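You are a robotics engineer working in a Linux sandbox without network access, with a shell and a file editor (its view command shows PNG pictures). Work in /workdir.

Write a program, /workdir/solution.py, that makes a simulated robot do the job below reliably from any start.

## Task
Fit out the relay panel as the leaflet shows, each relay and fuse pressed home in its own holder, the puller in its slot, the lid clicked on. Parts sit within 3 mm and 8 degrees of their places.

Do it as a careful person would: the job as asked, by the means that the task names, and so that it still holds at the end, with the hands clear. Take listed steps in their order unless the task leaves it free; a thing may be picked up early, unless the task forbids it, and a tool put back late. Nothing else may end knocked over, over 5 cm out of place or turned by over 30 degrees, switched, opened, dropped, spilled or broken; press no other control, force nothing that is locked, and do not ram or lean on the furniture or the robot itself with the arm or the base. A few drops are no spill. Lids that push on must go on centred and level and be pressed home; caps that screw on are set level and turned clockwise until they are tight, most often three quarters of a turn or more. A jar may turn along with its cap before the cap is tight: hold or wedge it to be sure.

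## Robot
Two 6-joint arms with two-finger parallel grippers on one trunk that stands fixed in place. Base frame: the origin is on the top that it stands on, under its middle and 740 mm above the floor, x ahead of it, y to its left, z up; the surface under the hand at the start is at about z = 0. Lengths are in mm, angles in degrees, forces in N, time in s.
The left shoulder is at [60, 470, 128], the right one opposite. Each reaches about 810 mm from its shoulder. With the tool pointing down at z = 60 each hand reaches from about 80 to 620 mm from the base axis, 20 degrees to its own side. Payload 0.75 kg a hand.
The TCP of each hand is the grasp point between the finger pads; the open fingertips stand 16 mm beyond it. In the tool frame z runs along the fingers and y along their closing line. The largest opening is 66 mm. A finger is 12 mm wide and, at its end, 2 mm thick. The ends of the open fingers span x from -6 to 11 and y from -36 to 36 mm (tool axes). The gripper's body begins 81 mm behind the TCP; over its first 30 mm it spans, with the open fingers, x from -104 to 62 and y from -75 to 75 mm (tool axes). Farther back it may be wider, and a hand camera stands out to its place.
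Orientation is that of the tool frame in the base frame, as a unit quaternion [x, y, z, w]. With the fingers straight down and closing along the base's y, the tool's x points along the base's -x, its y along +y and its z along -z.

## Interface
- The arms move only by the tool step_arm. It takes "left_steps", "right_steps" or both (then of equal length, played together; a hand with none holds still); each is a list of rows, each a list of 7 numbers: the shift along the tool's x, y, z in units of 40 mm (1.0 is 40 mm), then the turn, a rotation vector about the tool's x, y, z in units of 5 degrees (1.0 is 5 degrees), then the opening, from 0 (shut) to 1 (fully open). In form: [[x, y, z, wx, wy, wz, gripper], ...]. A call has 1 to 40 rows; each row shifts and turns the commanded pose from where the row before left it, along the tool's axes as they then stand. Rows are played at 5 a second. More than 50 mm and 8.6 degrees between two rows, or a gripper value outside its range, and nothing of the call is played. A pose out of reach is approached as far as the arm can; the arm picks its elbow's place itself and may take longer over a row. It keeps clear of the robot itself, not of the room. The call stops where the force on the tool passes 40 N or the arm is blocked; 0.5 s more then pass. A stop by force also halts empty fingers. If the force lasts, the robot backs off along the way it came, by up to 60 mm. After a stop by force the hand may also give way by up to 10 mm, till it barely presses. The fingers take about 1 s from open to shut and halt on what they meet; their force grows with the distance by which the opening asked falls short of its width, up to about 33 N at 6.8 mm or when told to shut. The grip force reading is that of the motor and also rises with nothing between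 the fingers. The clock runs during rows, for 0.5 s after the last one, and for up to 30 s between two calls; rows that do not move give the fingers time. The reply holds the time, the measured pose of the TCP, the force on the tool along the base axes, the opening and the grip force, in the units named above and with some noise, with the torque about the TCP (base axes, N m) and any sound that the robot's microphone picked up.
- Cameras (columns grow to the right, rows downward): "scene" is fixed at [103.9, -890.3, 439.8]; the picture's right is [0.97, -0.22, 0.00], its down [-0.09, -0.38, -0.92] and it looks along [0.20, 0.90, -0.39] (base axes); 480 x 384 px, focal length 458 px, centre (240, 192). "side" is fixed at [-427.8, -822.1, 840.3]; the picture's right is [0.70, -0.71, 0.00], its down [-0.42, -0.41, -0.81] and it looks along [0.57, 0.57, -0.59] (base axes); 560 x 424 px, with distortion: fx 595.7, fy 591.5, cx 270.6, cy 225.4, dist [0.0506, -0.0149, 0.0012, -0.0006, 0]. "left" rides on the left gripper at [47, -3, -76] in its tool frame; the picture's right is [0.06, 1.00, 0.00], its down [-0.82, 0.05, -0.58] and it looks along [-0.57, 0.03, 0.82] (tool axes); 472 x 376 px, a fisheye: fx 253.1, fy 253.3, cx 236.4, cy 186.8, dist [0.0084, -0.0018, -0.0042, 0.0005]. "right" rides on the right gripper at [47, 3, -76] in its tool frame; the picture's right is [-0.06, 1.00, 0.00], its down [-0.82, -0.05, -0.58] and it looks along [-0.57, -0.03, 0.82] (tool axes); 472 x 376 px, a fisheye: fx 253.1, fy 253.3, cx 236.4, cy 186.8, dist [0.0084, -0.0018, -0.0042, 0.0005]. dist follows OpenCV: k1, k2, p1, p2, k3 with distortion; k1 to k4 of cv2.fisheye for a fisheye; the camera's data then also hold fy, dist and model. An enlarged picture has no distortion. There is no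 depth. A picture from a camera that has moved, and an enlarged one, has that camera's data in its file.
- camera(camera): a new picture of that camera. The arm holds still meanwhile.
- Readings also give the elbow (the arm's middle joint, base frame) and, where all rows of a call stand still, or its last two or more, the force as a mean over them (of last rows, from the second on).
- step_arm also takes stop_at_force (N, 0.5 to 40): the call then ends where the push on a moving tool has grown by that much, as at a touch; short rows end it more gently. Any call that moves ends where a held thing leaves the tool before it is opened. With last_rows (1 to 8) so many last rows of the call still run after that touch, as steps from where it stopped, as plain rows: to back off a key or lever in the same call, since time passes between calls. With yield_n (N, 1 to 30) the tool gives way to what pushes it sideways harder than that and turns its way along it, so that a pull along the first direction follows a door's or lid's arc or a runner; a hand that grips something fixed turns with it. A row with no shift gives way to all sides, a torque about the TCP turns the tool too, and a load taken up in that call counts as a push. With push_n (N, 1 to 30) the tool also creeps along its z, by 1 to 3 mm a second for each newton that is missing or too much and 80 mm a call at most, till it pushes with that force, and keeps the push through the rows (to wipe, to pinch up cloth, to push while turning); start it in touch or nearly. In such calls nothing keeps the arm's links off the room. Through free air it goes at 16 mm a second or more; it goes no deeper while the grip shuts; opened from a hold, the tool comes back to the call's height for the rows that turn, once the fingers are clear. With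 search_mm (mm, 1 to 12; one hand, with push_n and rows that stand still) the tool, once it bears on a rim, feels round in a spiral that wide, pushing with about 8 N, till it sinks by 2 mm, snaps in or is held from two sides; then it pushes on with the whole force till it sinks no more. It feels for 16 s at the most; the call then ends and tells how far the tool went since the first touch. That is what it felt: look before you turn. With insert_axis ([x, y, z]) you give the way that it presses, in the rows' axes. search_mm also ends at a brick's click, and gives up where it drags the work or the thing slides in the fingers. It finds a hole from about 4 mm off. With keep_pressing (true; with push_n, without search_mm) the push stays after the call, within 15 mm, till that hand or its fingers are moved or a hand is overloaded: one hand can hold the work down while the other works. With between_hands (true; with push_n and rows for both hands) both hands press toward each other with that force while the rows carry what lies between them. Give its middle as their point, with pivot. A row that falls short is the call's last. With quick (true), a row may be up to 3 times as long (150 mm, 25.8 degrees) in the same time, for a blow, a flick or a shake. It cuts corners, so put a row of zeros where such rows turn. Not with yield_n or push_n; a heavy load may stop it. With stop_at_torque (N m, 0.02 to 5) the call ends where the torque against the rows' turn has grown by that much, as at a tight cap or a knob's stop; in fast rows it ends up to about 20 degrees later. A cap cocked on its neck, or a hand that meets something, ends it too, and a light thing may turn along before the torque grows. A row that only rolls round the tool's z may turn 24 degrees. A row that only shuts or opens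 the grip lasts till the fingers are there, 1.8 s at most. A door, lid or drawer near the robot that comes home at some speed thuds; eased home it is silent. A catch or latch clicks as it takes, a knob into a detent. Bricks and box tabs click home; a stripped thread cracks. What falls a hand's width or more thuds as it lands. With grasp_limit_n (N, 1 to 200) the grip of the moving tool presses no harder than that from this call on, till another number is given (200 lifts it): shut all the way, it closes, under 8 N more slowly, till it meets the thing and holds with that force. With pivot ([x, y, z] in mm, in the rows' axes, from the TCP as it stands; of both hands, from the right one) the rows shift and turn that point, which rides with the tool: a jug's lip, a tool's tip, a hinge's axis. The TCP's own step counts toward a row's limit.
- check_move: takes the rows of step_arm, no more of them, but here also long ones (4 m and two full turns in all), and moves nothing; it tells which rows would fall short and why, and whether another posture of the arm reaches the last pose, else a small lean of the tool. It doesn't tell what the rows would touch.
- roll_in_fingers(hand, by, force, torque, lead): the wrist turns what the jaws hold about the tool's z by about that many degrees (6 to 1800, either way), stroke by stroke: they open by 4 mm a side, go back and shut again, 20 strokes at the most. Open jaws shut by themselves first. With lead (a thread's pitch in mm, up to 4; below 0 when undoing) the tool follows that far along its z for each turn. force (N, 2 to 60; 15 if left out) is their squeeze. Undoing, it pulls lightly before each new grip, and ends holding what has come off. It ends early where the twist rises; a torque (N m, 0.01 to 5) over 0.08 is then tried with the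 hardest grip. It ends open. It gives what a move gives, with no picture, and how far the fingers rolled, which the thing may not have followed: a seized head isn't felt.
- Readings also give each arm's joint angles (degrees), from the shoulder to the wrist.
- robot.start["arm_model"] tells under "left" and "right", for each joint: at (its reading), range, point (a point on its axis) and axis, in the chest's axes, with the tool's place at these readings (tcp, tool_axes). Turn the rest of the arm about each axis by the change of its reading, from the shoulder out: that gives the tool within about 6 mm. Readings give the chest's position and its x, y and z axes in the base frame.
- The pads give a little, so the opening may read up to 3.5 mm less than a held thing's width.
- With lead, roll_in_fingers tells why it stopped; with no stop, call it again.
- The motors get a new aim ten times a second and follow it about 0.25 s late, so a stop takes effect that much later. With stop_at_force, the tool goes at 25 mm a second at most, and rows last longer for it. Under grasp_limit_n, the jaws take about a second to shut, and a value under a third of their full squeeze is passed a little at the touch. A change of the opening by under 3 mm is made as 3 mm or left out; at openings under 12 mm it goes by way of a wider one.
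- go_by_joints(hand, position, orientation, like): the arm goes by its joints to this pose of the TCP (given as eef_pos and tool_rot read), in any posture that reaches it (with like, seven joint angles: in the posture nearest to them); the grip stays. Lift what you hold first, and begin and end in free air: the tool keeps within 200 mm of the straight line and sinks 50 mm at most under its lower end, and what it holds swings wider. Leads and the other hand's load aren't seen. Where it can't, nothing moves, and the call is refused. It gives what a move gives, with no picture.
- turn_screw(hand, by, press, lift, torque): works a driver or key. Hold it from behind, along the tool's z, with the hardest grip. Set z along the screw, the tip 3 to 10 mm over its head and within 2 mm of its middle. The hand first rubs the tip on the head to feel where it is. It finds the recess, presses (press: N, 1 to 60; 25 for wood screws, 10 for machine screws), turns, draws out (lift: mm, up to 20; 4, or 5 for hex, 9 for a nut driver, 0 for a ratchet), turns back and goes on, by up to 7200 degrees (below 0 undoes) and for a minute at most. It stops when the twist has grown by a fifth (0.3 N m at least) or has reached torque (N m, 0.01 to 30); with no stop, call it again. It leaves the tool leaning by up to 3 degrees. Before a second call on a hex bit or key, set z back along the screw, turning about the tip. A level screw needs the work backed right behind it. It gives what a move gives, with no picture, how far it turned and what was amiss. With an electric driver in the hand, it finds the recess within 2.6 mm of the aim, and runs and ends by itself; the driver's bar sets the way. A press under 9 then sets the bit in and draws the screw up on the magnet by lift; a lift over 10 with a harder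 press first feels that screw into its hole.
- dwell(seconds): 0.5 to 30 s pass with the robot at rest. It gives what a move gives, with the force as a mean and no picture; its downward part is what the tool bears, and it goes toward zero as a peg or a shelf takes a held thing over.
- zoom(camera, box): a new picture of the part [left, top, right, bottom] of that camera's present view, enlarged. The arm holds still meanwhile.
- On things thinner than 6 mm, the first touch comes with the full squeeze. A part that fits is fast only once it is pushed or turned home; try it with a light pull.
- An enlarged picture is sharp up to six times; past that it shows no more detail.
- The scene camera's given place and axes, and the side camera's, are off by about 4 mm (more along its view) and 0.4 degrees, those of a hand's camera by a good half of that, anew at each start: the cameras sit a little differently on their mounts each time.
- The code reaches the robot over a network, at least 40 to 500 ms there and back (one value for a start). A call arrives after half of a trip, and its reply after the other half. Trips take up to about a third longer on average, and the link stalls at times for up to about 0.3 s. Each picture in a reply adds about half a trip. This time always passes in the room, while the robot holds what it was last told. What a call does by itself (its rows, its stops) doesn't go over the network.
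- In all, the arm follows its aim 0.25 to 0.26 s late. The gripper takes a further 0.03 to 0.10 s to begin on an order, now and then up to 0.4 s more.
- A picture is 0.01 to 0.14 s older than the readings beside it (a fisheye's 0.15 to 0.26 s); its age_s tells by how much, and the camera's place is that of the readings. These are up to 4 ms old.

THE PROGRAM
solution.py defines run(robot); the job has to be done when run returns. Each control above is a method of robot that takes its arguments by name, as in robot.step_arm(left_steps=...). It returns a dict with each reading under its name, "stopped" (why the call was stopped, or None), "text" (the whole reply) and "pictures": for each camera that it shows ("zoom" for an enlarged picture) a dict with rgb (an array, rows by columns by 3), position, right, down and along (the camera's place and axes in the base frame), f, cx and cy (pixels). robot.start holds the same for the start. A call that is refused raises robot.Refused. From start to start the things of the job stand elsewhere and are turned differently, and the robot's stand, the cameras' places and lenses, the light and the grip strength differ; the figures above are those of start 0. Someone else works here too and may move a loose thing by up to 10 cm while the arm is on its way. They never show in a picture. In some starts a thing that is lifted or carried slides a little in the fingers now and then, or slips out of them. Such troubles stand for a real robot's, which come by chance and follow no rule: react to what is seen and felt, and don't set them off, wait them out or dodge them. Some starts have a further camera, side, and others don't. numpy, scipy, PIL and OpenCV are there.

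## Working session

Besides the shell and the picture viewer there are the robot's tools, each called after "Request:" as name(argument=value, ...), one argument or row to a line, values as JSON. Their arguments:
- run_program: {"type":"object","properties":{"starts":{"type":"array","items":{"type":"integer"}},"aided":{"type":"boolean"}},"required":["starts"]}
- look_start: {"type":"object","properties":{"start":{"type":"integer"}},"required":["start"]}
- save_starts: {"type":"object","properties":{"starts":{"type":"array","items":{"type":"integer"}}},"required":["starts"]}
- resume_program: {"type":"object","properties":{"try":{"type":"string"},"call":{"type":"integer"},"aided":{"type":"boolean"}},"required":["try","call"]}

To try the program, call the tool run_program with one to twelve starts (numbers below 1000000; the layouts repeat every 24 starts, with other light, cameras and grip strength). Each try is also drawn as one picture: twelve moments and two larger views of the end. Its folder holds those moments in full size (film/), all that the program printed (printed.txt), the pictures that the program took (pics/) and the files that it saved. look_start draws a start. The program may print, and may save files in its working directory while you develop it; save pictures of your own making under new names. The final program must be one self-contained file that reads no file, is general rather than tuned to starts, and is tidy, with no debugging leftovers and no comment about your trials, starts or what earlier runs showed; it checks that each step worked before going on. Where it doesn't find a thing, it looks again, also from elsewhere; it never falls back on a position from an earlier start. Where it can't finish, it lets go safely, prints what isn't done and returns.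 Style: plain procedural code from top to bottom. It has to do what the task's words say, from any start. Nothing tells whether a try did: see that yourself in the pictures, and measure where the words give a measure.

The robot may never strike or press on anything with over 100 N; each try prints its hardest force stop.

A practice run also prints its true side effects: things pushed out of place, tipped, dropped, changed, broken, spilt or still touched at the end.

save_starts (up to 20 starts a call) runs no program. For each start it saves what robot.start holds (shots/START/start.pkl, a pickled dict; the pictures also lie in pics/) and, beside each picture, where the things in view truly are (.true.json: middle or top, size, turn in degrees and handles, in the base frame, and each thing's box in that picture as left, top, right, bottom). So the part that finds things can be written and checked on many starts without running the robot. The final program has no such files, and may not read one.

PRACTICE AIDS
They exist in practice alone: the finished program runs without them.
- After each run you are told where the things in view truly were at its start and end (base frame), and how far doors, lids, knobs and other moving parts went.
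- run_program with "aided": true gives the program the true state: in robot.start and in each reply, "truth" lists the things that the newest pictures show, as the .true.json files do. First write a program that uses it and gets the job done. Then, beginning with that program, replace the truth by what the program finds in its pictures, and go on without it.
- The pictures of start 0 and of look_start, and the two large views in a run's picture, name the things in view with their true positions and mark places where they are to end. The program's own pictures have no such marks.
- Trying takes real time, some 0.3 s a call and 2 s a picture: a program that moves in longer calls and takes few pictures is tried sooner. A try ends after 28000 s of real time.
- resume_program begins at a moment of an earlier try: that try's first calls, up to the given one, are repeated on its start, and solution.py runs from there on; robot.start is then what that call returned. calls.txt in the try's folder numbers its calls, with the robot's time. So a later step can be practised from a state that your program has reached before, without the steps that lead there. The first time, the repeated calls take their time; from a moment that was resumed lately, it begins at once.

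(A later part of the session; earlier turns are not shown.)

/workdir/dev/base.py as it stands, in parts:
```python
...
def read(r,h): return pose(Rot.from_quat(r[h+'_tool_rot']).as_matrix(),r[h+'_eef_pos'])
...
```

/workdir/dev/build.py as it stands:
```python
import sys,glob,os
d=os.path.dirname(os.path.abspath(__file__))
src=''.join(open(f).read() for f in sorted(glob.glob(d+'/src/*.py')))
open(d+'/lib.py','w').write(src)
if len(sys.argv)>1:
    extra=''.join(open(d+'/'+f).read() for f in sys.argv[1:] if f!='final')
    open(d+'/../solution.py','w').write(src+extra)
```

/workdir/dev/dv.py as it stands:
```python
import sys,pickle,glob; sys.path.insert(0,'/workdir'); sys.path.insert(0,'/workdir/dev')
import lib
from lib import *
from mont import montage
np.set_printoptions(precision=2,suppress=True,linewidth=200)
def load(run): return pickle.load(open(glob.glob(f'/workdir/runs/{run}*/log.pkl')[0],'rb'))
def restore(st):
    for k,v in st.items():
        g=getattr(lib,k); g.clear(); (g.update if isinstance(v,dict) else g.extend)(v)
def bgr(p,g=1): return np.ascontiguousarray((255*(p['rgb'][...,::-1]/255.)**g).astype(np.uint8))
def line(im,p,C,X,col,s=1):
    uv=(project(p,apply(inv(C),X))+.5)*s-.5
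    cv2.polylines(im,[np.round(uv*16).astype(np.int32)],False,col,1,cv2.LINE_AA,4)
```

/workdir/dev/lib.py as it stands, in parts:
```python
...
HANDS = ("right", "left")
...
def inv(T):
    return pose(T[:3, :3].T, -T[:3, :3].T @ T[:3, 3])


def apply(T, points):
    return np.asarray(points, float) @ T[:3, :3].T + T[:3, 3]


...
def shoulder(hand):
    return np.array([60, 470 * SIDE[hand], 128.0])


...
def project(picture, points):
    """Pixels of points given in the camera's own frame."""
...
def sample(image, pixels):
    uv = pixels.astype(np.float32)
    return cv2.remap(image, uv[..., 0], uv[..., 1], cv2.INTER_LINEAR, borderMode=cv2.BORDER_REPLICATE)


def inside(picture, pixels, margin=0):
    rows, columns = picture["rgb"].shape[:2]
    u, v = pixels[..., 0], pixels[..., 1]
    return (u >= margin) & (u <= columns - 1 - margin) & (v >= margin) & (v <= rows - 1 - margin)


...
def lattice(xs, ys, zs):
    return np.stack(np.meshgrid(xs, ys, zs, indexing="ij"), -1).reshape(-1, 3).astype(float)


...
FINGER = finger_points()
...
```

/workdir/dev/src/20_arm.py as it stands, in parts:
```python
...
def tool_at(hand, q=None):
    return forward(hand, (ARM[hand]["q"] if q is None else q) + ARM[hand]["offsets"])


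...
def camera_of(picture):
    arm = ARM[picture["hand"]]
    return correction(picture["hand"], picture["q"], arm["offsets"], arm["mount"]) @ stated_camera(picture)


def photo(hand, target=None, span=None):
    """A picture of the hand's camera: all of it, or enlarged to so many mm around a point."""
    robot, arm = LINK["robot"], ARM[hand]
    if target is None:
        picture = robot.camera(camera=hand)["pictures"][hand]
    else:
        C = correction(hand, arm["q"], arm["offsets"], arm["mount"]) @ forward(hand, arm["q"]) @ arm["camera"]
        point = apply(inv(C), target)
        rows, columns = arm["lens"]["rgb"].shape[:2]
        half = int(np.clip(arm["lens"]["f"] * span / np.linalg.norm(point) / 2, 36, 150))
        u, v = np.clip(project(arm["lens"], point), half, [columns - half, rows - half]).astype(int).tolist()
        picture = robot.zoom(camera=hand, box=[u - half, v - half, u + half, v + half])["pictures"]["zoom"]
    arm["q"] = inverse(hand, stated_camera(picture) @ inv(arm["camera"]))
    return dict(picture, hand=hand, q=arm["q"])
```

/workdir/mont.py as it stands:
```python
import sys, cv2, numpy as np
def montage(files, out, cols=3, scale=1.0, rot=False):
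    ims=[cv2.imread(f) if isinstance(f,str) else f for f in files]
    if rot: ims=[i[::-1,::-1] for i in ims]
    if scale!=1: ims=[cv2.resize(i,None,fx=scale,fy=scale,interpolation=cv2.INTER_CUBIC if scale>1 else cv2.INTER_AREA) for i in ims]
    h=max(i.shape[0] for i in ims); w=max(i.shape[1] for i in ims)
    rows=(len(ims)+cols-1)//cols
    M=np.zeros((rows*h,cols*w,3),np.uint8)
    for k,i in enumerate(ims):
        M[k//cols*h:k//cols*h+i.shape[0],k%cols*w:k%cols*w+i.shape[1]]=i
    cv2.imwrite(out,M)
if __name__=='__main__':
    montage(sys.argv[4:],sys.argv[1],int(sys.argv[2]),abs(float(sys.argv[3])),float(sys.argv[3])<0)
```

Request:
run_program(
  starts=[0,1,2,3,4,5,6,7,8,9],
  aided=true,
)

```text
start 0: the program ran to its end; ended at 251 s after 136 calls; force stops 0; side effects: none; picture: runs/012_start0/film.png
truly, at the start (base frame, mm): fuse puller middle [253.0, 169.0, 22.0], turned -90.0 degrees; black relay middle [113.0, -308.0, 14.0], turned 94.0 degrees; yellow relay middle [329.0, -166.0, 20.0], turned -77.0 degrees; grey relay middle [150.0, 24.0, 14.0], turned 129.0 degrees; small brown relay middle [443.0, -183.0, 8.0], turned -4.0 degrees; small blue relay middle [378.0, -448.0, 8.0], turned -29.0 degrees; large blue fuse middle [412.0, -346.0, 4.0], turned -99.0 degrees; large orange fuse middle [163.0, -374.0, 4.0], turned -78.0 degrees; large red fuse middle [375.0, -227.0, 4.0], turned 143.0 degrees; large green fuse middle [399.0, -100.0, 4.0], turned -52.0 degrees; small orange fuse middle [279.0, 383.0, 3.0], turned -108.0 degrees; small red fuse middle [122.0, 339.0, 3.0], turned -132.0 degrees; small blue fuse middle [420.0, 13.0, 3.0], turned 62.0 degrees; small yellow fuse middle [107.0, 131.0, 3.0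], turned 59.0 degrees; small red fuse middle [172.0, -122.0, 3.0], turned -139.0 degrees; small green fuse middle [454.0, -97.0, 3.0], turned 70.0 degrees
truly, at the end (base frame, mm): fuse puller middle [253.0, 169.0, 22.0], turned -90.0 degrees; black relay middle [113.0, -308.0, 14.0], turned 94.0 degrees; yellow relay middle [329.0, -166.0, 20.0], turned -77.0 degrees; grey relay middle [150.0, 24.0, 14.0], turned 129.0 degrees; small brown relay middle [443.0, -183.0, 8.0], turned -4.0 degrees; small blue relay middle [378.0, -448.0, 8.0], turned -29.0 degrees; large blue fuse middle [412.0, -346.0, 4.0], turned -99.0 degrees; large orange fuse middle [163.0, -374.0, 4.0], turned -78.0 degrees; large red fuse middle [375.0, -227.0, 4.0], turned 143.0 degrees; large green fuse middle [399.0, -100.0, 4.0], turned -52.0 degrees; small orange fuse middle [279.0, 383.0, 3.0], turned -108.0 degrees; small blue fuse middle [420.0, 13.0, 3.0], turned 62.0 degrees; small yellow fuse middle [107.0, 131.0, 3.0], turned 59.0 degrees; small red fuse middle [172.0, -122.0, 3.0], turned -139.0 degrees; small green fuse middle [454.0, -97.0, 3.0], turned 70.0 degrees; small white fuse middle [182.0, 158.0, 3.0], turned 8.0 degrees
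[0.91 1.12 1.86 0.77 0.57 0.57] [301.   -30.1   34.88] -0.12789641839702864 17
calls 136 clock 250.5 real 468 cpu 17

start 1: the program ran to its end; ended at 283 s after 132 calls; force stops 0; side effects: none; picture: runs/012_start1/film.png
truly, at the start (base frame, mm): fuse puller middle [277.0, 267.0, 22.0], turned -91.0 degrees; black relay middle [240.0, -76.0, 24.0], turned -146.0 degrees; yellow relay middle [235.0, -381.0, 14.0], turned -82.0 degrees; grey relay middle [360.0, -115.0, 14.0], turned 22.0 degrees; small brown relay middle [155.0, -21.0, 8.0], turned 31.0 degrees; small blue relay middle [456.0, 10.0, 8.0], turned 142.0 degrees; large blue fuse middle [76.0, -112.0, 4.0], turned 168.0 degrees; large orange fuse middle [163.0, 52.0, 4.0], turned -4.0 degrees; large red fuse middle [452.0, -153.0, 4.0], turned 159.0 degrees; large green fuse middle [387.0, -284.0, 4.0], turned 2.0 degrees; small orange fuse middle [132.0, 196.0, 3.0], turned -172.0 degrees; small red fuse middle [106.0, 263.0, 3.0], turned -56.0 degrees; small blue fuse middle [162.0, 133.0, 3.0], turned -150.0 degrees; small yellow fuse middle [227.0, 338.0, 3.0], turned 142.0 degrees; small red fuse middle [183.0, 259.0, 3.0], turned 59.0 degrees; small green fuse middle [395.0, 12.0, 3.0], turned -174.0 degrees
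truly, at the end (base frame, mm): fuse puller middle [277.0, 267.0, 22.0], turned -91.0 degrees; black relay middle [240.0, -76.0, 24.0], turned -146.0 degrees; yellow relay middle [235.0, -381.0, 14.0], turned -82.0 degrees; grey relay middle [360.0, -115.0, 14.0], turned 22.0 degrees; small brown relay middle [155.0, -21.0, 8.0], turned 31.0 degrees; small blue relay middle [456.0, 10.0, 8.0], turned 142.0 degrees; large blue fuse middle [76.0, -112.0, 4.0], turned 168.0 degrees; large orange fuse middle [163.0, 52.0, 4.0], turned -4.0 degrees; large red fuse middle [452.0, -153.0, 4.0], turned 159.0 degrees; large green fuse middle [387.0, -284.0, 4.0], turned 2.0 degrees; small orange fuse middle [132.0, 196.0, 3.0], turned -172.0 degrees; small red fuse middle [106.0, 263.0, 3.0], turned -56.0 degrees; small blue fuse middle [162.0, 133.0, 3.0], turned -150.0 degrees; small yellow fuse middle [227.0, 338.0, 3.0], turned 142.0 degrees; small red fuse middle [183.0, 259.0, 3.0], turned 59.0 degrees; small green fuse middle [395.0, 12.0, 3.0], turned -174.0 degrees
[1.23 1.01 1.4  0.84 0.57 0.45] [296.39  70.3   34.77] -0.2580452670077468 16
calls 132 clock 283.1 real 483 cpu 17

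start 2: the program ran to its end; ended at 288 s after 130 calls; force stops 0; side effects: none; picture: runs/012_start2/film.png
truly, at the start (base frame, mm): fuse puller middle [289.0, 183.0, 22.0], turned -85.0 degrees; black relay middle [168.0, -22.0, 14.0], turned -121.0 degrees; yellow relay middle [188.0, -365.0, 14.0], turned -138.0 degrees; grey relay middle [382.0, -272.0, 14.0], turned -55.0 degrees; small brown relay middle [135.0, -234.0, 8.0], turned 21.0 degrees; small blue relay middle [438.0, -356.0, 8.0], turned 98.0 degrees; large blue fuse middle [427.0, -55.0, 4.0], turned -132.0 degrees; large orange fuse middle [260.0, -167.0, 10.0], turned 7.0 degrees; large red fuse middle [104.0, -149.0, 4.0], turned -119.0 degrees; large green fuse middle [163.0, -175.0, 4.0], turned 148.0 degrees; small orange fuse middle [180.0, 379.0, 3.0], turned 5.0 degrees; small red fuse middle [468.0, 151.0, 3.0], turned -173.0 degrees; small blue fuse middle [167.0, 238.0, 3.0], turned 77.0 degrees; small yellow fuse middle [463.0, 14.0, 3.0], turned -93.0 degrees; small red fuse middle [444.0, 57.0, 3.0], turned -62.0 degrees; small green fuse middle [136.0, 88.0, 3.0], turned -170.0 degrees
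truly, at the end (base frame, mm): fuse puller middle [289.0, 183.0, 22.0], turned -85.0 degrees; black relay middle [168.0, -22.0, 14.0], turned -121.0 degrees; yellow relay middle [188.0, -365.0, 14.0], turned -138.0 degrees; grey relay middle [382.0, -272.0, 14.0], turned -55.0 degrees; small brown relay middle [135.0, -234.0, 8.0], turned 21.0 degrees; small blue relay middle [438.0, -356.0, 8.0], turned 98.0 degrees; large blue fuse middle [427.0, -55.0, 4.0], turned -132.0 degrees; large orange fuse middle [260.0, -167.0, 10.0], turned 7.0 degrees; large red fuse middle [104.0, -149.0, 4.0], turned -119.0 degrees; large green fuse middle [163.0, -175.0, 4.0], turned 148.0 degrees; small orange fuse middle [180.0, 379.0, 3.0], turned 5.0 degrees; small red fuse middle [468.0, 151.0, 3.0], turned -173.0 degrees; small blue fuse middle [167.0, 238.0, 3.0], turned 77.0 degrees; small yellow fuse middle [463.0, 14.0, 3.0], turned -93.0 degrees; small red fuse middle [444.0, 57.0, 3.0], turned -62.0 degrees; small green fuse middle [136.0, 88.0, 3.0], turned -170.0 degrees
[0.95 1.27 1.26 0.87 0.77 0.44] [299.27 -28.63  34.06] -0.03462698333992571 16
calls 130 clock 288.0 real 483 cpu 16

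start 3: the program ran to its end; ended at 281 s after 130 calls; force stops 0; side effects: none; picture: runs/012_start3/film.png
truly, at the start (base frame, mm): fuse puller middle [288.0, 249.0, 22.0], turned -83.0 degrees; black relay middle [438.0, -85.0, 14.0], turned 7.0 degrees; yellow relay middle [404.0, -244.0, 14.0], turned -152.0 degrees; grey relay middle [122.0, -255.0, 14.0], turned -12.0 degrees; small brown relay middle [463.0, -212.0, 8.0], turned -73.0 degrees; small blue relay middle [139.0, -330.0, 8.0], turned -116.0 degrees; large blue fuse middle [368.0, -118.0, 4.0], turned 131.0 degrees; large orange fuse middle [175.0, 20.0, 4.0], turned 81.0 degrees; large red fuse middle [149.0, -134.0, 4.0], turned 146.0 degrees; large green fuse middle [335.0, -321.0, 4.0], turned -11.0 degrees; small orange fuse middle [34.0, 236.0, 3.0], turned 103.0 degrees; small red fuse middle [443.0, 112.0, 3.0], turned -32.0 degrees; small blue fuse middle [107.0, 163.0, 3.0], turned -80.0 degrees; small yellow fuse middle [100.0, 239.0, 3.0], turned 119.0 degrees; small red fuse middle [161.0, 130.0, 3.0], turned 94.0 degrees; small green fuse middle [446.0, 51.0, 3.0], turned -82.0 degrees
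truly, at the end (base frame, mm): fuse puller middle [288.0, 249.0, 22.0], turned -83.0 degrees; black relay middle [438.0, -85.0, 14.0], turned 7.0 degrees; yellow relay middle [404.0, -244.0, 14.0], turned -152.0 degrees; grey relay middle [122.0, -255.0, 14.0], turned -12.0 degrees; small brown relay middle [463.0, -212.0, 8.0], turned -73.0 degrees; small blue relay middle [139.0, -330.0, 8.0], turned -116.0 degrees; large blue fuse middle [368.0, -118.0, 4.0], turned 131.0 degrees; large orange fuse middle [175.0, 20.0, 4.0], turned 81.0 degrees; large red fuse middle [149.0, -134.0, 4.0], turned 146.0 degrees; large green fuse middle [335.0, -321.0, 4.0], turned -11.0 degrees; small orange fuse middle [34.0, 236.0, 3.0], turned 103.0 degrees; small red fuse middle [443.0, 112.0, 3.0], turned -32.0 degrees; small blue fuse middle [107.0, 163.0, 3.0], turned -80.0 degrees; small yellow fuse middle [100.0, 239.0, 3.0], turned 119.0 degrees; small red fuse middle [161.0, 130.0, 3.0], turned 94.0 degrees; small green fuse middle [446.0, 51.0, 3.0], turned -82.0 degrees
[0.84 0.85 1.63 0.58 0.47 0.31] [297.13  68.35  34.82] -0.4667428660619554 16
calls 130 clock 280.4 real 462 cpu 17

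start 4: the program ran to its end; ended at 309 s after 134 calls; force stops 0; side effects: none; picture: runs/012_start4/film.png
truly, at the start (base frame, mm): fuse puller middle [248.0, 170.0, 22.0], turned -90.0 degrees; black relay middle [411.0, -185.0, 14.0], turned -20.0 degrees; yellow relay middle [362.0, -402.0, 14.0], turned 92.0 degrees; grey relay middle [168.0, 21.0, 14.0], turned -138.0 degrees; small brown relay middle [121.0, -231.0, 8.0], turned 35.0 degrees; small blue relay middle [184.0, -39.0, 8.0], turned -85.0 degrees; large blue fuse middle [176.0, -338.0, 4.0], turned 75.0 degrees; large orange fuse middle [415.0, -254.0, 4.0], turned 2.0 degrees; large red fuse middle [198.0, -460.0, 4.0], turned 55.0 degrees; large green fuse middle [394.0, -129.0, 4.0], turned -24.0 degrees; small orange fuse middle [304.0, 394.0, 3.0], turned -41.0 degrees; small red fuse middle [72.0, 169.0, 3.0], turned 9.0 degrees; small blue fuse middle [352.0, 157.0, 3.0], turned -133.0 degrees; small yellow fuse middle [98.0, 236.0, 3.0], turned -10.0 degrees; small red fuse middle [336.0, 284.0, 3.0], turned -94.0 degrees; small green fuse middle [391.0, 84.0, 3.0], turned 126.0 degrees
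truly, at the end (base frame, mm): fuse puller middle [248.0, 170.0, 22.0], turned -90.0 degrees; black relay middle [411.0, -185.0, 14.0], turned -20.0 degrees; yellow relay middle [362.0, -402.0, 14.0], turned 92.0 degrees; grey relay middle [168.0, 21.0, 14.0], turned -138.0 degrees; small brown relay middle [121.0, -231.0, 8.0], turned 35.0 degrees; small blue relay middle [184.0, -39.0, 8.0], turned -85.0 degrees; large blue fuse middle [176.0, -338.0, 4.0], turned 75.0 degrees; large orange fuse middle [415.0, -254.0, 4.0], turned 2.0 degrees; large red fuse middle [198.0, -460.0, 4.0], turned 55.0 degrees; large green fuse middle [394.0, -129.0, 4.0], turned -24.0 degrees; small orange fuse middle [304.0, 394.0, 3.0], turned -41.0 degrees; small red fuse middle [72.0, 169.0, 3.0], turned 9.0 degrees; small blue fuse middle [352.0, 157.0, 3.0], turned -133.0 degrees; small yellow fuse middle [98.0, 236.0, 3.0], turned -10.0 degrees; small red fuse middle [336.0, 284.0, 3.0], turned -94.0 degrees; small green fuse middle [391.0, 84.0, 3.0], turned 126.0 degrees
[1.27 1.15 1.43 0.71 0.92 0.48] [293.62 -32.11  35.17] -1.0776260455799318 17
calls 134 clock 309.0 real 498 cpu 17

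start 5: the program ran to its end; ended at 235 s after 130 calls; force stops 0; side effects: none; picture: runs/012_start5/film.png
truly, at the start (base frame, mm): fuse puller middle [273.0, 195.0, 22.0], turned -93.0 degrees; black relay middle [162.0, -142.0, 14.0], turned 169.0 degrees; yellow relay middle [433.0, -366.0, 14.0], turned -120.0 degrees; grey relay middle [444.0, -424.0, 14.0], turned -159.0 degrees; small brown relay middle [61.0, -267.0, 8.0], turned -157.0 degrees; small blue relay middle [371.0, -421.0, 8.0], turned 43.0 degrees; large blue fuse middle [367.0, -336.0, 4.0], turned -156.0 degrees; large orange fuse middle [154.0, -344.0, 4.0], turned 91.0 degrees; large red fuse middle [379.0, -252.0, 4.0], turned -167.0 degrees; large green fuse middle [434.0, -237.0, 4.0], turned -139.0 degrees; small orange fuse middle [192.0, 286.0, 3.0], turned -128.0 degrees; small red fuse middle [106.0, 78.0, 3.0], turned -41.0 degrees; small blue fuse middle [251.0, 122.0, 6.0], turned -142.0 degrees; small yellow fuse middle [154.0, 214.0, 3.0], turned -77.0 degrees; small red fuse middle [410.0, 31.0, 3.0], turned -130.0 degrees; small green fuse middle [427.0, 81.0, 3.0], turned -175.0 degrees
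truly, at the end (base frame, mm): fuse puller middle [273.0, 195.0, 22.0], turned -93.0 degrees; black relay middle [162.0, -142.0, 14.0], turned 169.0 degrees; yellow relay middle [433.0, -366.0, 14.0], turned -120.0 degrees; grey relay middle [444.0, -424.0, 14.0], turned -159.0 degrees; small brown relay middle [61.0, -267.0, 8.0], turned -157.0 degrees; small blue relay middle [371.0, -421.0, 8.0], turned 43.0 degrees; large blue fuse middle [367.0, -336.0, 4.0], turned -156.0 degrees; large orange fuse middle [154.0, -344.0, 4.0], turned 91.0 degrees; large red fuse middle [379.0, -252.0, 4.0], turned -167.0 degrees; large green fuse middle [434.0, -237.0, 4.0], turned -139.0 degrees; small orange fuse middle [192.0, 286.0, 3.0], turned -128.0 degrees; small red fuse middle [106.0, 78.0, 3.0], turned -41.0 degrees; small blue fuse middle [251.0, 122.0, 6.0], turned -142.0 degrees; small yellow fuse middle [154.0, 214.0, 3.0], turned -77.0 degrees; small red fuse middle [410.0, 31.0, 3.0], turned -130.0 degrees; small green fuse middle [427.0, 81.0, 3.0], turned -175.0 degrees
[0.9  1.35 1.2  1.11 0.68 0.56] [293.33 -27.69  34.05] 0.40625882365577265 16
calls 130 clock 235.4 real 441 cpu 16

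start 6: the program ran to its end; ended at 243 s after 126 calls; force stops 0; side effects: none; picture: runs/012_start6/film.png
truly, at the start (base frame, mm): fuse puller middle [253.0, 269.0, 22.0], turned -90.0 degrees; black relay middle [410.0, -87.0, 14.0], turned -24.0 degrees; yellow relay middle [442.0, -232.0, 14.0], turned -86.0 degrees; grey relay middle [361.0, -144.0, 14.0], turned 113.0 degrees; small brown relay middle [414.0, -174.0, 8.0], turned 99.0 degrees; small blue relay middle [94.0, 46.0, 8.0], turned -69.0 degrees; large blue fuse middle [409.0, -321.0, 4.0], turned 23.0 degrees; large orange fuse middle [420.0, 62.0, 4.0], turned 82.0 degrees; large red fuse middle [388.0, -429.0, 4.0], turned 140.0 degrees; large green fuse middle [123.0, 129.0, 4.0], turned -53.0 degrees; small orange fuse middle [181.0, 89.0, 3.0], turned 28.0 degrees; small red fuse middle [215.0, 138.0, 5.0], turned -89.0 degrees; small blue fuse middle [200.0, 233.0, 3.0], turned 108.0 degrees; small yellow fuse middle [56.0, 150.0, 3.0], turned 155.0 degrees; small red fuse middle [416.0, 119.0, 3.0], turned -159.0 degrees; small green fuse middle [462.0, 271.0, 3.0], turned -156.0 degrees
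truly, at the end (base frame, mm): fuse puller middle [253.0, 269.0, 22.0], turned -90.0 degrees; black relay middle [410.0, -87.0, 14.0], turned -24.0 degrees; yellow relay middle [442.0, -232.0, 14.0], turned -86.0 degrees; grey relay middle [361.0, -144.0, 14.0], turned 113.0 degrees; small brown relay middle [414.0, -174.0, 8.0], turned 99.0 degrees; small blue relay middle [94.0, 46.0, 8.0], turned -69.0 degrees; large blue fuse middle [409.0, -321.0, 4.0], turned 23.0 degrees; large orange fuse middle [420.0, 62.0, 4.0], turned 82.0 degrees; large red fuse middle [388.0, -429.0, 4.0], turned 140.0 degrees; large green fuse middle [123.0, 129.0, 4.0], turned -53.0 degrees; small orange fuse middle [181.0, 89.0, 3.0], turned 28.0 degrees; small red fuse middle [215.0, 138.0, 5.0], turned -89.0 degrees; small blue fuse middle [200.0, 233.0, 3.0], turned 108.0 degrees; small yellow fuse middle [56.0, 150.0, 3.0], turned 155.0 degrees; small red fuse middle [416.0, 119.0, 3.0], turned -159.0 degrees; small green fuse middle [462.0, 271.0, 3.0], turned -156.0 degrees
skip right 180
skip right 20
[1.54 1.1  1.73 0.92 0.76 0.44] [296.44  75.49  36.  ] 0.4199596813488459 16
calls 126 clock 243.1 real 428 cpu 15

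start 7: the program ran to its end; ended at 247 s after 124 calls; force stops 0; side effects: none; picture: runs/012_start7/film.png
truly, at the start (base frame, mm): fuse puller middle [229.0, 89.0, 22.0], turned -89.0 degrees; black relay middle [203.0, -8.0, 14.0], turned 134.0 degrees; yellow relay middle [395.0, -465.0, 14.0], turned 96.0 degrees; grey relay middle [433.0, -141.0, 14.0], turned -1.0 degrees; small brown relay middle [62.0, -311.0, 8.0], turned 72.0 degrees; small blue relay middle [142.0, -284.0, 8.0], turned -84.0 degrees; large blue fuse middle [299.0, -218.0, 10.0], turned -152.0 degrees; large orange fuse middle [100.0, -208.0, 4.0], turned -148.0 degrees; large red fuse middle [166.0, -213.0, 4.0], turned 22.0 degrees; large green fuse middle [200.0, -311.0, 4.0], turned -116.0 degrees; small orange fuse middle [369.0, 73.0, 3.0], turned -110.0 degrees; small red fuse middle [125.0, -20.0, 3.0], turned 141.0 degrees; small blue fuse middle [177.0, 240.0, 3.0], turned 92.0 degrees; small yellow fuse middle [294.0, 367.0, 3.0], turned 51.0 degrees; small red fuse middle [76.0, -4.0, 3.0], turned -165.0 degrees; small green fuse middle [434.0, -47.0, 3.0], turned -119.0 degrees
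truly, at the end (base frame, mm): fuse puller middle [229.0, 89.0, 22.0], turned -89.0 degrees; black relay middle [203.0, -8.0, 14.0], turned 134.0 degrees; yellow relay middle [395.0, -465.0, 14.0], turned 96.0 degrees; grey relay middle [433.0, -141.0, 14.0], turned -1.0 degrees; small brown relay middle [62.0, -311.0, 8.0], turned 72.0 degrees; small blue relay middle [142.0, -284.0, 8.0], turned -84.0 degrees; large blue fuse middle [299.0, -218.0, 10.0], turned -152.0 degrees; large orange fuse middle [100.0, -208.0, 4.0], turned -148.0 degrees; large red fuse middle [166.0, -213.0, 4.0], turned 22.0 degrees; large green fuse middle [200.0, -311.0, 4.0], turned -116.0 degrees; small orange fuse middle [369.0, 73.0, 3.0], turned -110.0 degrees; small red fuse middle [125.0, -20.0, 3.0], turned 141.0 degrees; small blue fuse middle [177.0, 240.0, 3.0], turned 92.0 degrees; small yellow fuse middle [294.0, 367.0, 3.0], turned 51.0 degrees; small red fuse middle [76.0, -4.0, 3.0], turned -165.0 degrees; small green fuse middle [434.0, -47.0, 3.0], turned -119.0 degrees
skip left 90
skip left 180
skip left 20
[1.07 0.97 2.34 0.9  0.81 0.58] [290.45 -80.08  35.37] -0.2510588772780917 16
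calls 124 clock 246.6 real 455 cpu 14

start 8: the program ran to its end; ended at 263 s after 138 calls; force stops 0; side effects: none; picture: runs/012_start8/film.png
truly, at the start (base frame, mm): fuse puller middle [253.0, 169.0, 22.0], turned -90.0 degrees; black relay middle [74.0, -306.0, 14.0], turned 169.0 degrees; yellow relay middle [174.0, -169.0, 14.0], turned 123.0 degrees; grey relay middle [443.0, -98.0, 14.0], turned 110.0 degrees; small brown relay middle [118.0, -74.0, 8.0], turned 97.0 degrees; small blue relay middle [62.0, -217.0, 8.0], turned -19.0 degrees; large blue fuse middle [211.0, -414.0, 4.0], turned 92.0 degrees; large orange fuse middle [439.0, 9.0, 4.0], turned -80.0 degrees; large red fuse middle [414.0, -278.0, 4.0], turned 147.0 degrees; large green fuse middle [357.0, -337.0, 4.0], turned -24.0 degrees; small orange fuse middle [165.0, 163.0, 3.0], turned 86.0 degrees; small red fuse middle [457.0, 65.0, 3.0], turned 127.0 degrees; small blue fuse middle [379.0, -112.0, 6.0], turned 13.0 degrees; small yellow fuse middle [331.0, 412.0, 3.0], turned 86.0 degrees; small red fuse middle [178.0, 427.0, 3.0], turned -79.0 degrees; small green fuse middle [78.0, 194.0, 3.0], turned -168.0 degrees
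truly, at the end (base frame, mm): fuse puller middle [253.0, 169.0, 22.0], turned -90.0 degrees; black relay middle [74.0, -306.0, 14.0], turned 169.0 degrees; yellow relay middle [174.0, -169.0, 14.0], turned 123.0 degrees; grey relay middle [443.0, -98.0, 14.0], turned 110.0 degrees; small brown relay middle [118.0, -74.0, 8.0], turned 97.0 degrees; small blue relay middle [62.0, -217.0, 8.0], turned -19.0 degrees; large blue fuse middle [211.0, -414.0, 4.0], turned 92.0 degrees; large orange fuse middle [439.0, 9.0, 4.0], turned -80.0 degrees; large red fuse middle [414.0, -278.0, 4.0], turned 147.0 degrees; large green fuse middle [357.0, -337.0, 4.0], turned -24.0 degrees; small orange fuse middle [165.0, 163.0, 3.0], turned 86.0 degrees; small red fuse middle [457.0, 65.0, 3.0], turned 127.0 degrees; small blue fuse middle [379.0, -112.0, 6.0], turned 13.0 degrees; small yellow fuse middle [331.0, 412.0, 3.0], turned 86.0 degrees; small red fuse middle [178.0, 427.0, 3.0], turned -79.0 degrees; small green fuse middle [78.0, 194.0, 3.0], turned -168.0 degrees
[1.79 1.34 1.09 1.09 1.01 0.66] [292.59 -31.45  34.3 ] -0.253816477903306 17
calls 138 clock 262.8 real 455 cpu 17

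start 9: the program ran to its end; ended at 228 s after 126 calls; force stops 0; side effects: none; picture: runs/012_start9/film.png
truly, at the start (base frame, mm): fuse puller middle [253.0, 278.0, 22.0], turned -96.0 degrees; black relay middle [412.0, 139.0, 14.0], turned -109.0 degrees; yellow relay middle [136.0, -229.0, 14.0], turned -164.0 degrees; grey relay middle [415.0, -42.0, 14.0], turned -138.0 degrees; small brown relay middle [429.0, -249.0, 8.0], turned -57.0 degrees; small blue relay middle [343.0, -80.0, 13.0], turned -28.0 degrees; large blue fuse middle [517.0, -268.0, 4.0], turned 51.0 degrees; large orange fuse middle [166.0, -56.0, 4.0], turned 67.0 degrees; large red fuse middle [225.0, -72.0, 13.0], turned -155.0 degrees; large green fuse middle [351.0, -388.0, 4.0], turned -86.0 degrees; small orange fuse middle [190.0, 407.0, 3.0], turned -7.0 degrees; small red fuse middle [115.0, 141.0, 3.0], turned -66.0 degrees; small blue fuse middle [182.0, 17.0, 3.0], turned -1.0 degrees; small yellow fuse middle [152.0, 76.0, 3.0], turned -60.0 degrees; small red fuse middle [197.0, 95.0, 3.0], turned 60.0 degrees; small green fuse middle [85.0, 293.0, 3.0], turned 4.0 degrees
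truly, at the end (base frame, mm): fuse puller middle [253.0, 278.0, 22.0], turned -96.0 degrees; black relay middle [412.0, 139.0, 14.0], turned -109.0 degrees; yellow relay middle [136.0, -229.0, 14.0], turned -164.0 degrees; grey relay middle [415.0, -42.0, 14.0], turned -138.0 degrees; small brown relay middle [429.0, -249.0, 8.0], turned -57.0 degrees; small blue relay middle [343.0, -80.0, 13.0], turned -28.0 degrees; large blue fuse middle [517.0, -268.0, 4.0], turned 51.0 degrees; large orange fuse middle [166.0, -56.0, 4.0], turned 67.0 degrees; large red fuse middle [225.0, -72.0, 13.0], turned -155.0 degrees; large green fuse middle [351.0, -388.0, 4.0], turned -86.0 degrees; small orange fuse middle [190.0, 407.0, 3.0], turned -7.0 degrees; small red fuse middle [115.0, 141.0, 3.0], turned -66.0 degrees; small blue fuse middle [182.0, 17.0, 3.0], turned -1.0 degrees; small yellow fuse middle [152.0, 76.0, 3.0], turned -60.0 degrees; small red fuse middle [197.0, 95.0, 3.0], turned 60.0 degrees; small green fuse middle [85.0, 293.0, 3.0], turned 4.0 degrees
[1.49 1.48 2.15 0.73 0.84 0.43] [295.74  70.43  35.37] -0.6058668936385032 16
no view large blue fuse [ 517. -268.    4.]
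calls 126 clock 228.0 real 411 cpu 16
```

```bash
cd /workdir/dev; python3 - <<'E'
from dv import *
D=load('012_start1')
S=[k for k in D['keep'] if k['name']=='survey']
montage([bgr(k['pic']) for k in S],'../pics/m.png',4,0.8)
S=[k for k in D['keep'] if k['name']=='close']
montage([bgr(k['pic']) for k in S],'../pics/m2.png',8,0.4)
print([len(k['truth']) for k in D['keep'] if k['name']=='survey'], [k['t']['name'] for k in S[::2]])
E
```

```text
[16, 16, 16, 16, 16, 16, 16, 16, 16, 16, 16, 16] ['small yellow fuse', 'fuse puller', 'small blue relay', 'small green fuse', 'small red fuse', 'small blue fuse', 'small orange fuse', 'large orange fuse', 'small red fuse', 'yellow relay', 'large green fuse', 'large red fuse', 'grey relay', 'black relay', 'small brown relay', 'large blue fuse']
```

View /workdir/pics/m.png

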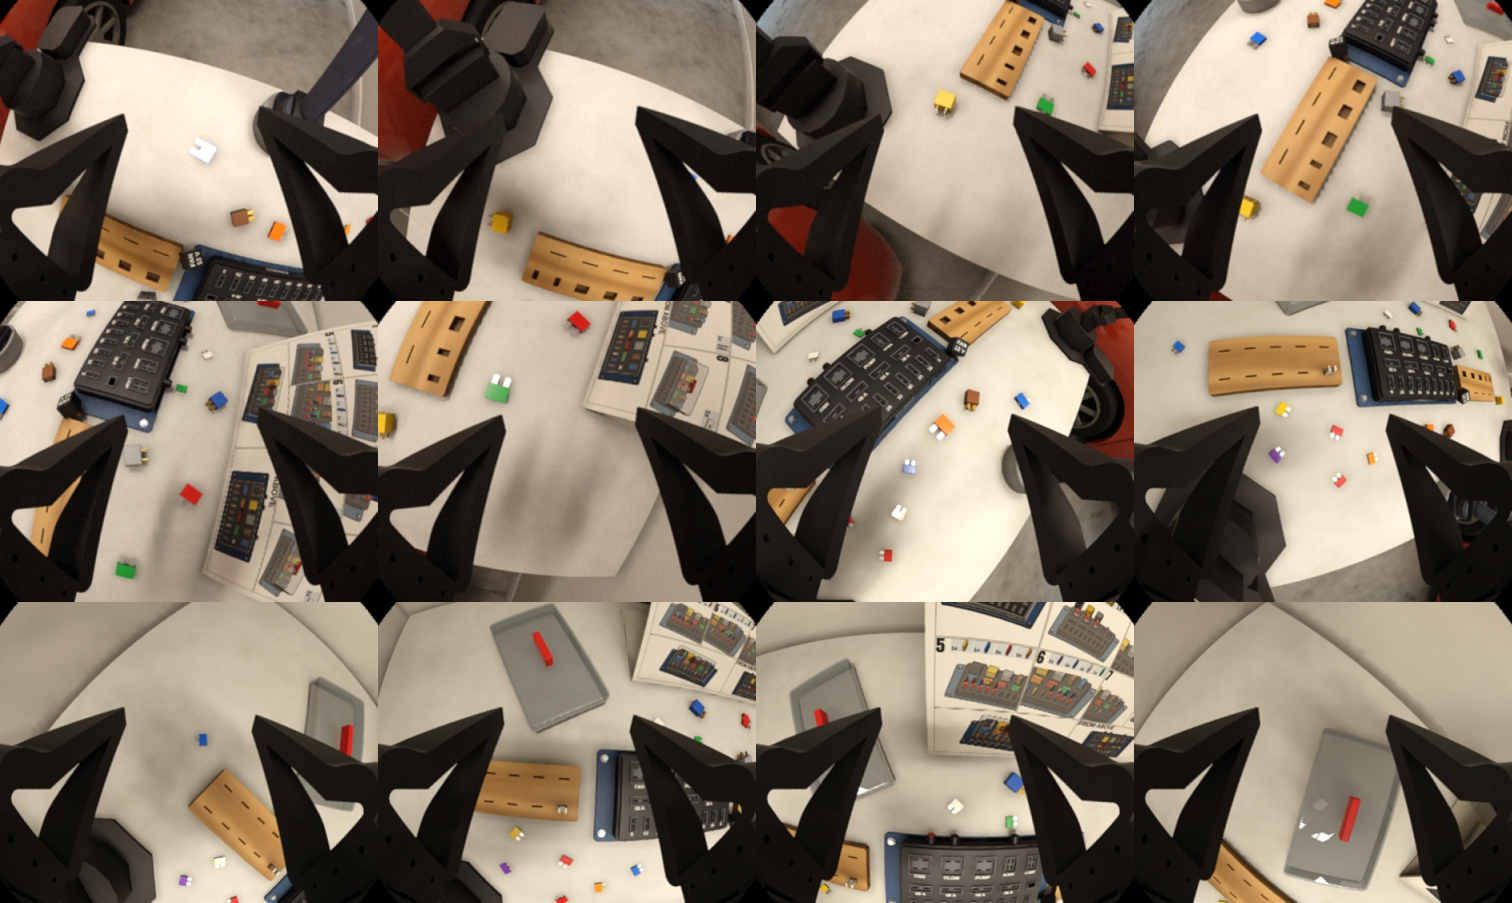

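View /workdir/pics/m2.png

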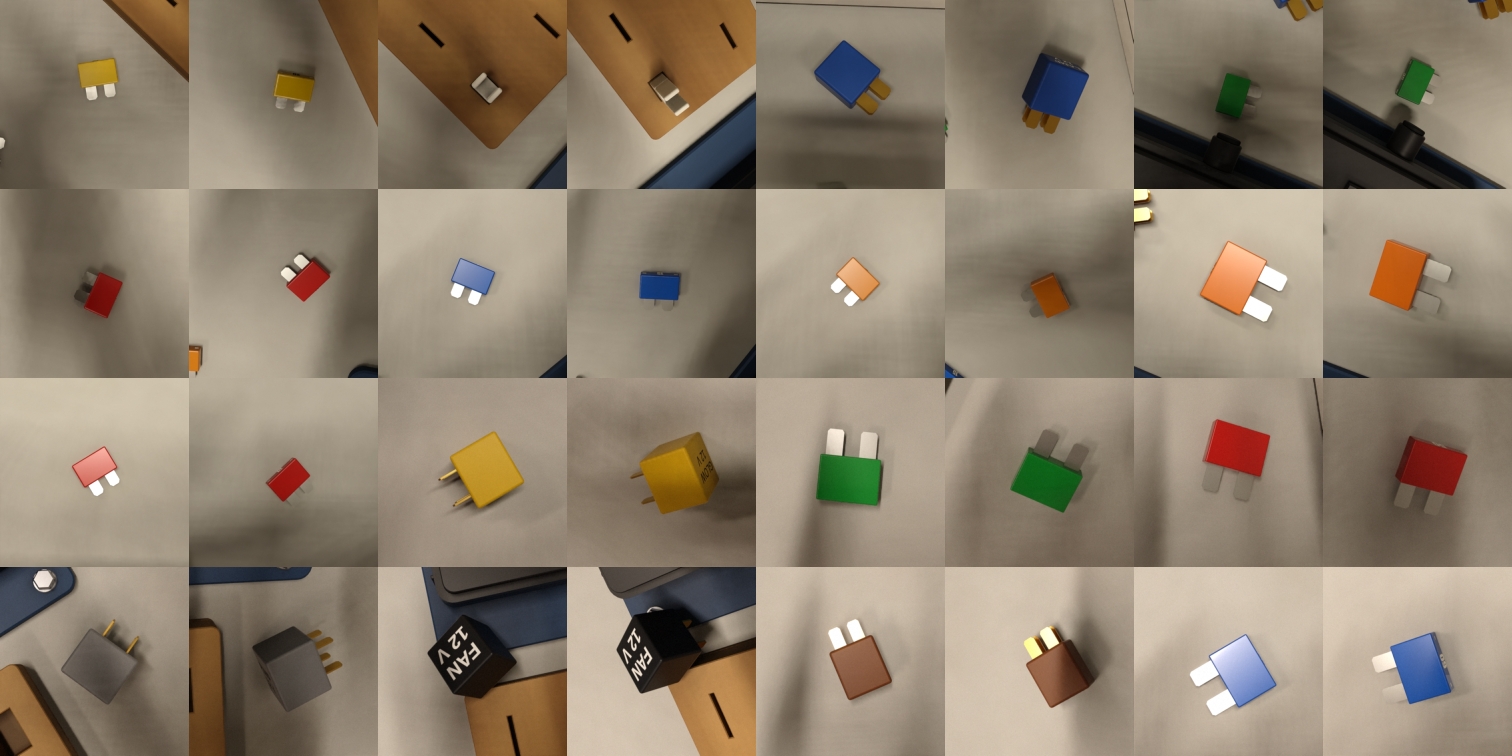

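```bash
cd /workdir/dev; cat > src/50_survey.py <<'E'

# ---------------------------------------------------------------- the map of the table
# Every wide picture is laid on the table's plane in units of the table's own colour. Their median
# shows each thing's footprint, free of glare, shadows and what stands in the way.

MAP_LOW, MAP_SHAPE, CELL = np.array([-60.0, -600.0]), (400, 600), 2.0
VIEWS = []


def map_points(z=0.0):
    return lattice(*[MAP_LOW[k] + CELL * np.arange(MAP_SHAPE[k]) for k in (0, 1)], [z]).reshape(*MAP_SHAPE, 3)


def finger_mask(picture, opening, grow=3):
    """The pixels that the hand's own fingers cover."""
    to_camera = inv(camera_of(picture)) @ tool_at(picture["hand"], picture["q"])
    mask = np.zeros(picture["rgb"].shape[:2], np.uint8)
    levels = np.unique(FINGER[:, 2])
    for side in (1, -1):
        for low, high in zip(levels, levels[1:]):
            slab = FINGER[(FINGER[:, 2] >= low) & (FINGER[:, 2] <= high)]
            seen = apply(to_camera, (slab + [0, opening / 2, 0]) * [1, side, 1])
            if picture.get("model") == "fisheye" or seen[:, 2].min() > 5:
                cv2.fillConvexPoly(mask, cv2.convexHull(project(picture, seen).astype(np.int32)), 1)
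    return cv2.dilate(mask, np.ones((2 * grow + 1, 2 * grow + 1), np.uint8)) > 0


def table_shade(image, usable, size):
    """The bare table's colour at each pixel of an image, shadows included."""
    light = image.mean(2)
    pale = usable & (light >= 0.6 * np.percentile(light[usable], 80)) & (np.ptp(image, axis=2) < 0.45 * light)
    tint = np.median((image / np.maximum(light, 1)[..., None])[pale], 0) if pale.any() else np.ones(3)
    plain = image / tint
    bare = usable & (np.ptp(plain, axis=2) < 0.16 * light) & (light > 0.25 * np.percentile(light[usable], 80))
    level = np.median(light[pale]) if pale.any() else light.max()
    weight = cv2.GaussianBlur(np.float32(bare & pale), (0, 0), size) + 1e-3
    filled = np.where(bare, light, (cv2.GaussianBlur(np.float32(light * (bare & pale)), (0, 0), size) + 1e-3 * level) / weight)
    return cv2.medianBlur(np.uint8(filled), 4 * int(size / 1.5) + 1)[..., None] * tint + 1.0


def lay_out(picture):
    """A wide picture on the map: its colours against the table's, and how much each cell counts."""
    C, ground = camera_of(picture), map_points(4.0)
    seen = apply(inv(C), ground)
    pixels = project(picture, seen)
    hidden = sample(np.uint8(finger_mask(picture, picture["opening"], 6)), pixels) > 0
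    distance = np.linalg.norm(seen, axis=2)
    steep = (C[2, 3] - 4) / distance
    usable = inside(picture, pixels, 3) & ~hidden & (seen[..., 2] > 0.45 * distance) & (steep > 0.5)
    for hand in HANDS:
        usable &= np.hypot(*(ground - shoulder(hand)).transpose(2, 0, 1)[:2]) > 70
    image = sample(picture["rgb"], pixels).astype(np.float32)
    if usable.sum() < 500:
        return image * 0, usable * 0.0
    return np.float32(image / table_shade(image, usable, 14)), np.float32(usable * steep ** 4 * (300 / distance))


def weighted_median(layers):
    colours, weights = np.array([c for c, _ in layers]), np.array([w for _, w in layers])
    total = weights.sum(0)
    result = np.ones((*MAP_SHAPE, 3), np.float32)
    for k in range(3):
        order = np.argsort(colours[..., k], 0)
        middle = (np.cumsum(np.take_along_axis(weights, order, 0), 0) >= total / 2).argmax(0)
        result[..., k] = np.take_along_axis(colours[..., k], np.take_along_axis(order, middle[None], 0), 0)[0]
    result[total == 0] = 1
    return result, total

E
python3 - <<'E'
s=open('src/20_arm.py').read()
s=s.replace('return dict(picture, hand=hand, q=arm["q"])','return dict(picture, hand=hand, q=arm["q"], opening=arm["width"])')
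open('src/20_arm.py','w').write(s)
E
python3 build.py; cat >> dv.py <<'E'
def setup(run):
    D=load(run); restore([k for k in D['keep'] if k['name']=='state'][-1]['st'])
    for k in D['keep']:
        if 'pic' in k: k['pic'].setdefault('opening',66.)
    return D
def mapim(M,s=1): 
    im=np.uint8(np.clip(M[::-1,::-1,::-1]*190,0,255)); return np.ascontiguousarray(im if s==1 else cv2.resize(im,None,fx=s,fy=s,interpolation=cv2.INTER_CUBIC))
E
python3 - <<'E'
from dv import *
import time
ims=[]
for n in (1,5,7,9):
    D=setup(f'012_start{n}'); t=time.time()
    L=[lay_out(k['pic']) for k in D['keep'] if k['name'] in('survey','cal')]
    M,W=weighted_median(L); print(time.time()-t)
    ims.append(mapim(M,1.5))
montage(ims,'../pics/m.png',2,1)
E
```

```text
4.081045389175415
3.6605124473571777
3.227956771850586
3.825939416885376
```

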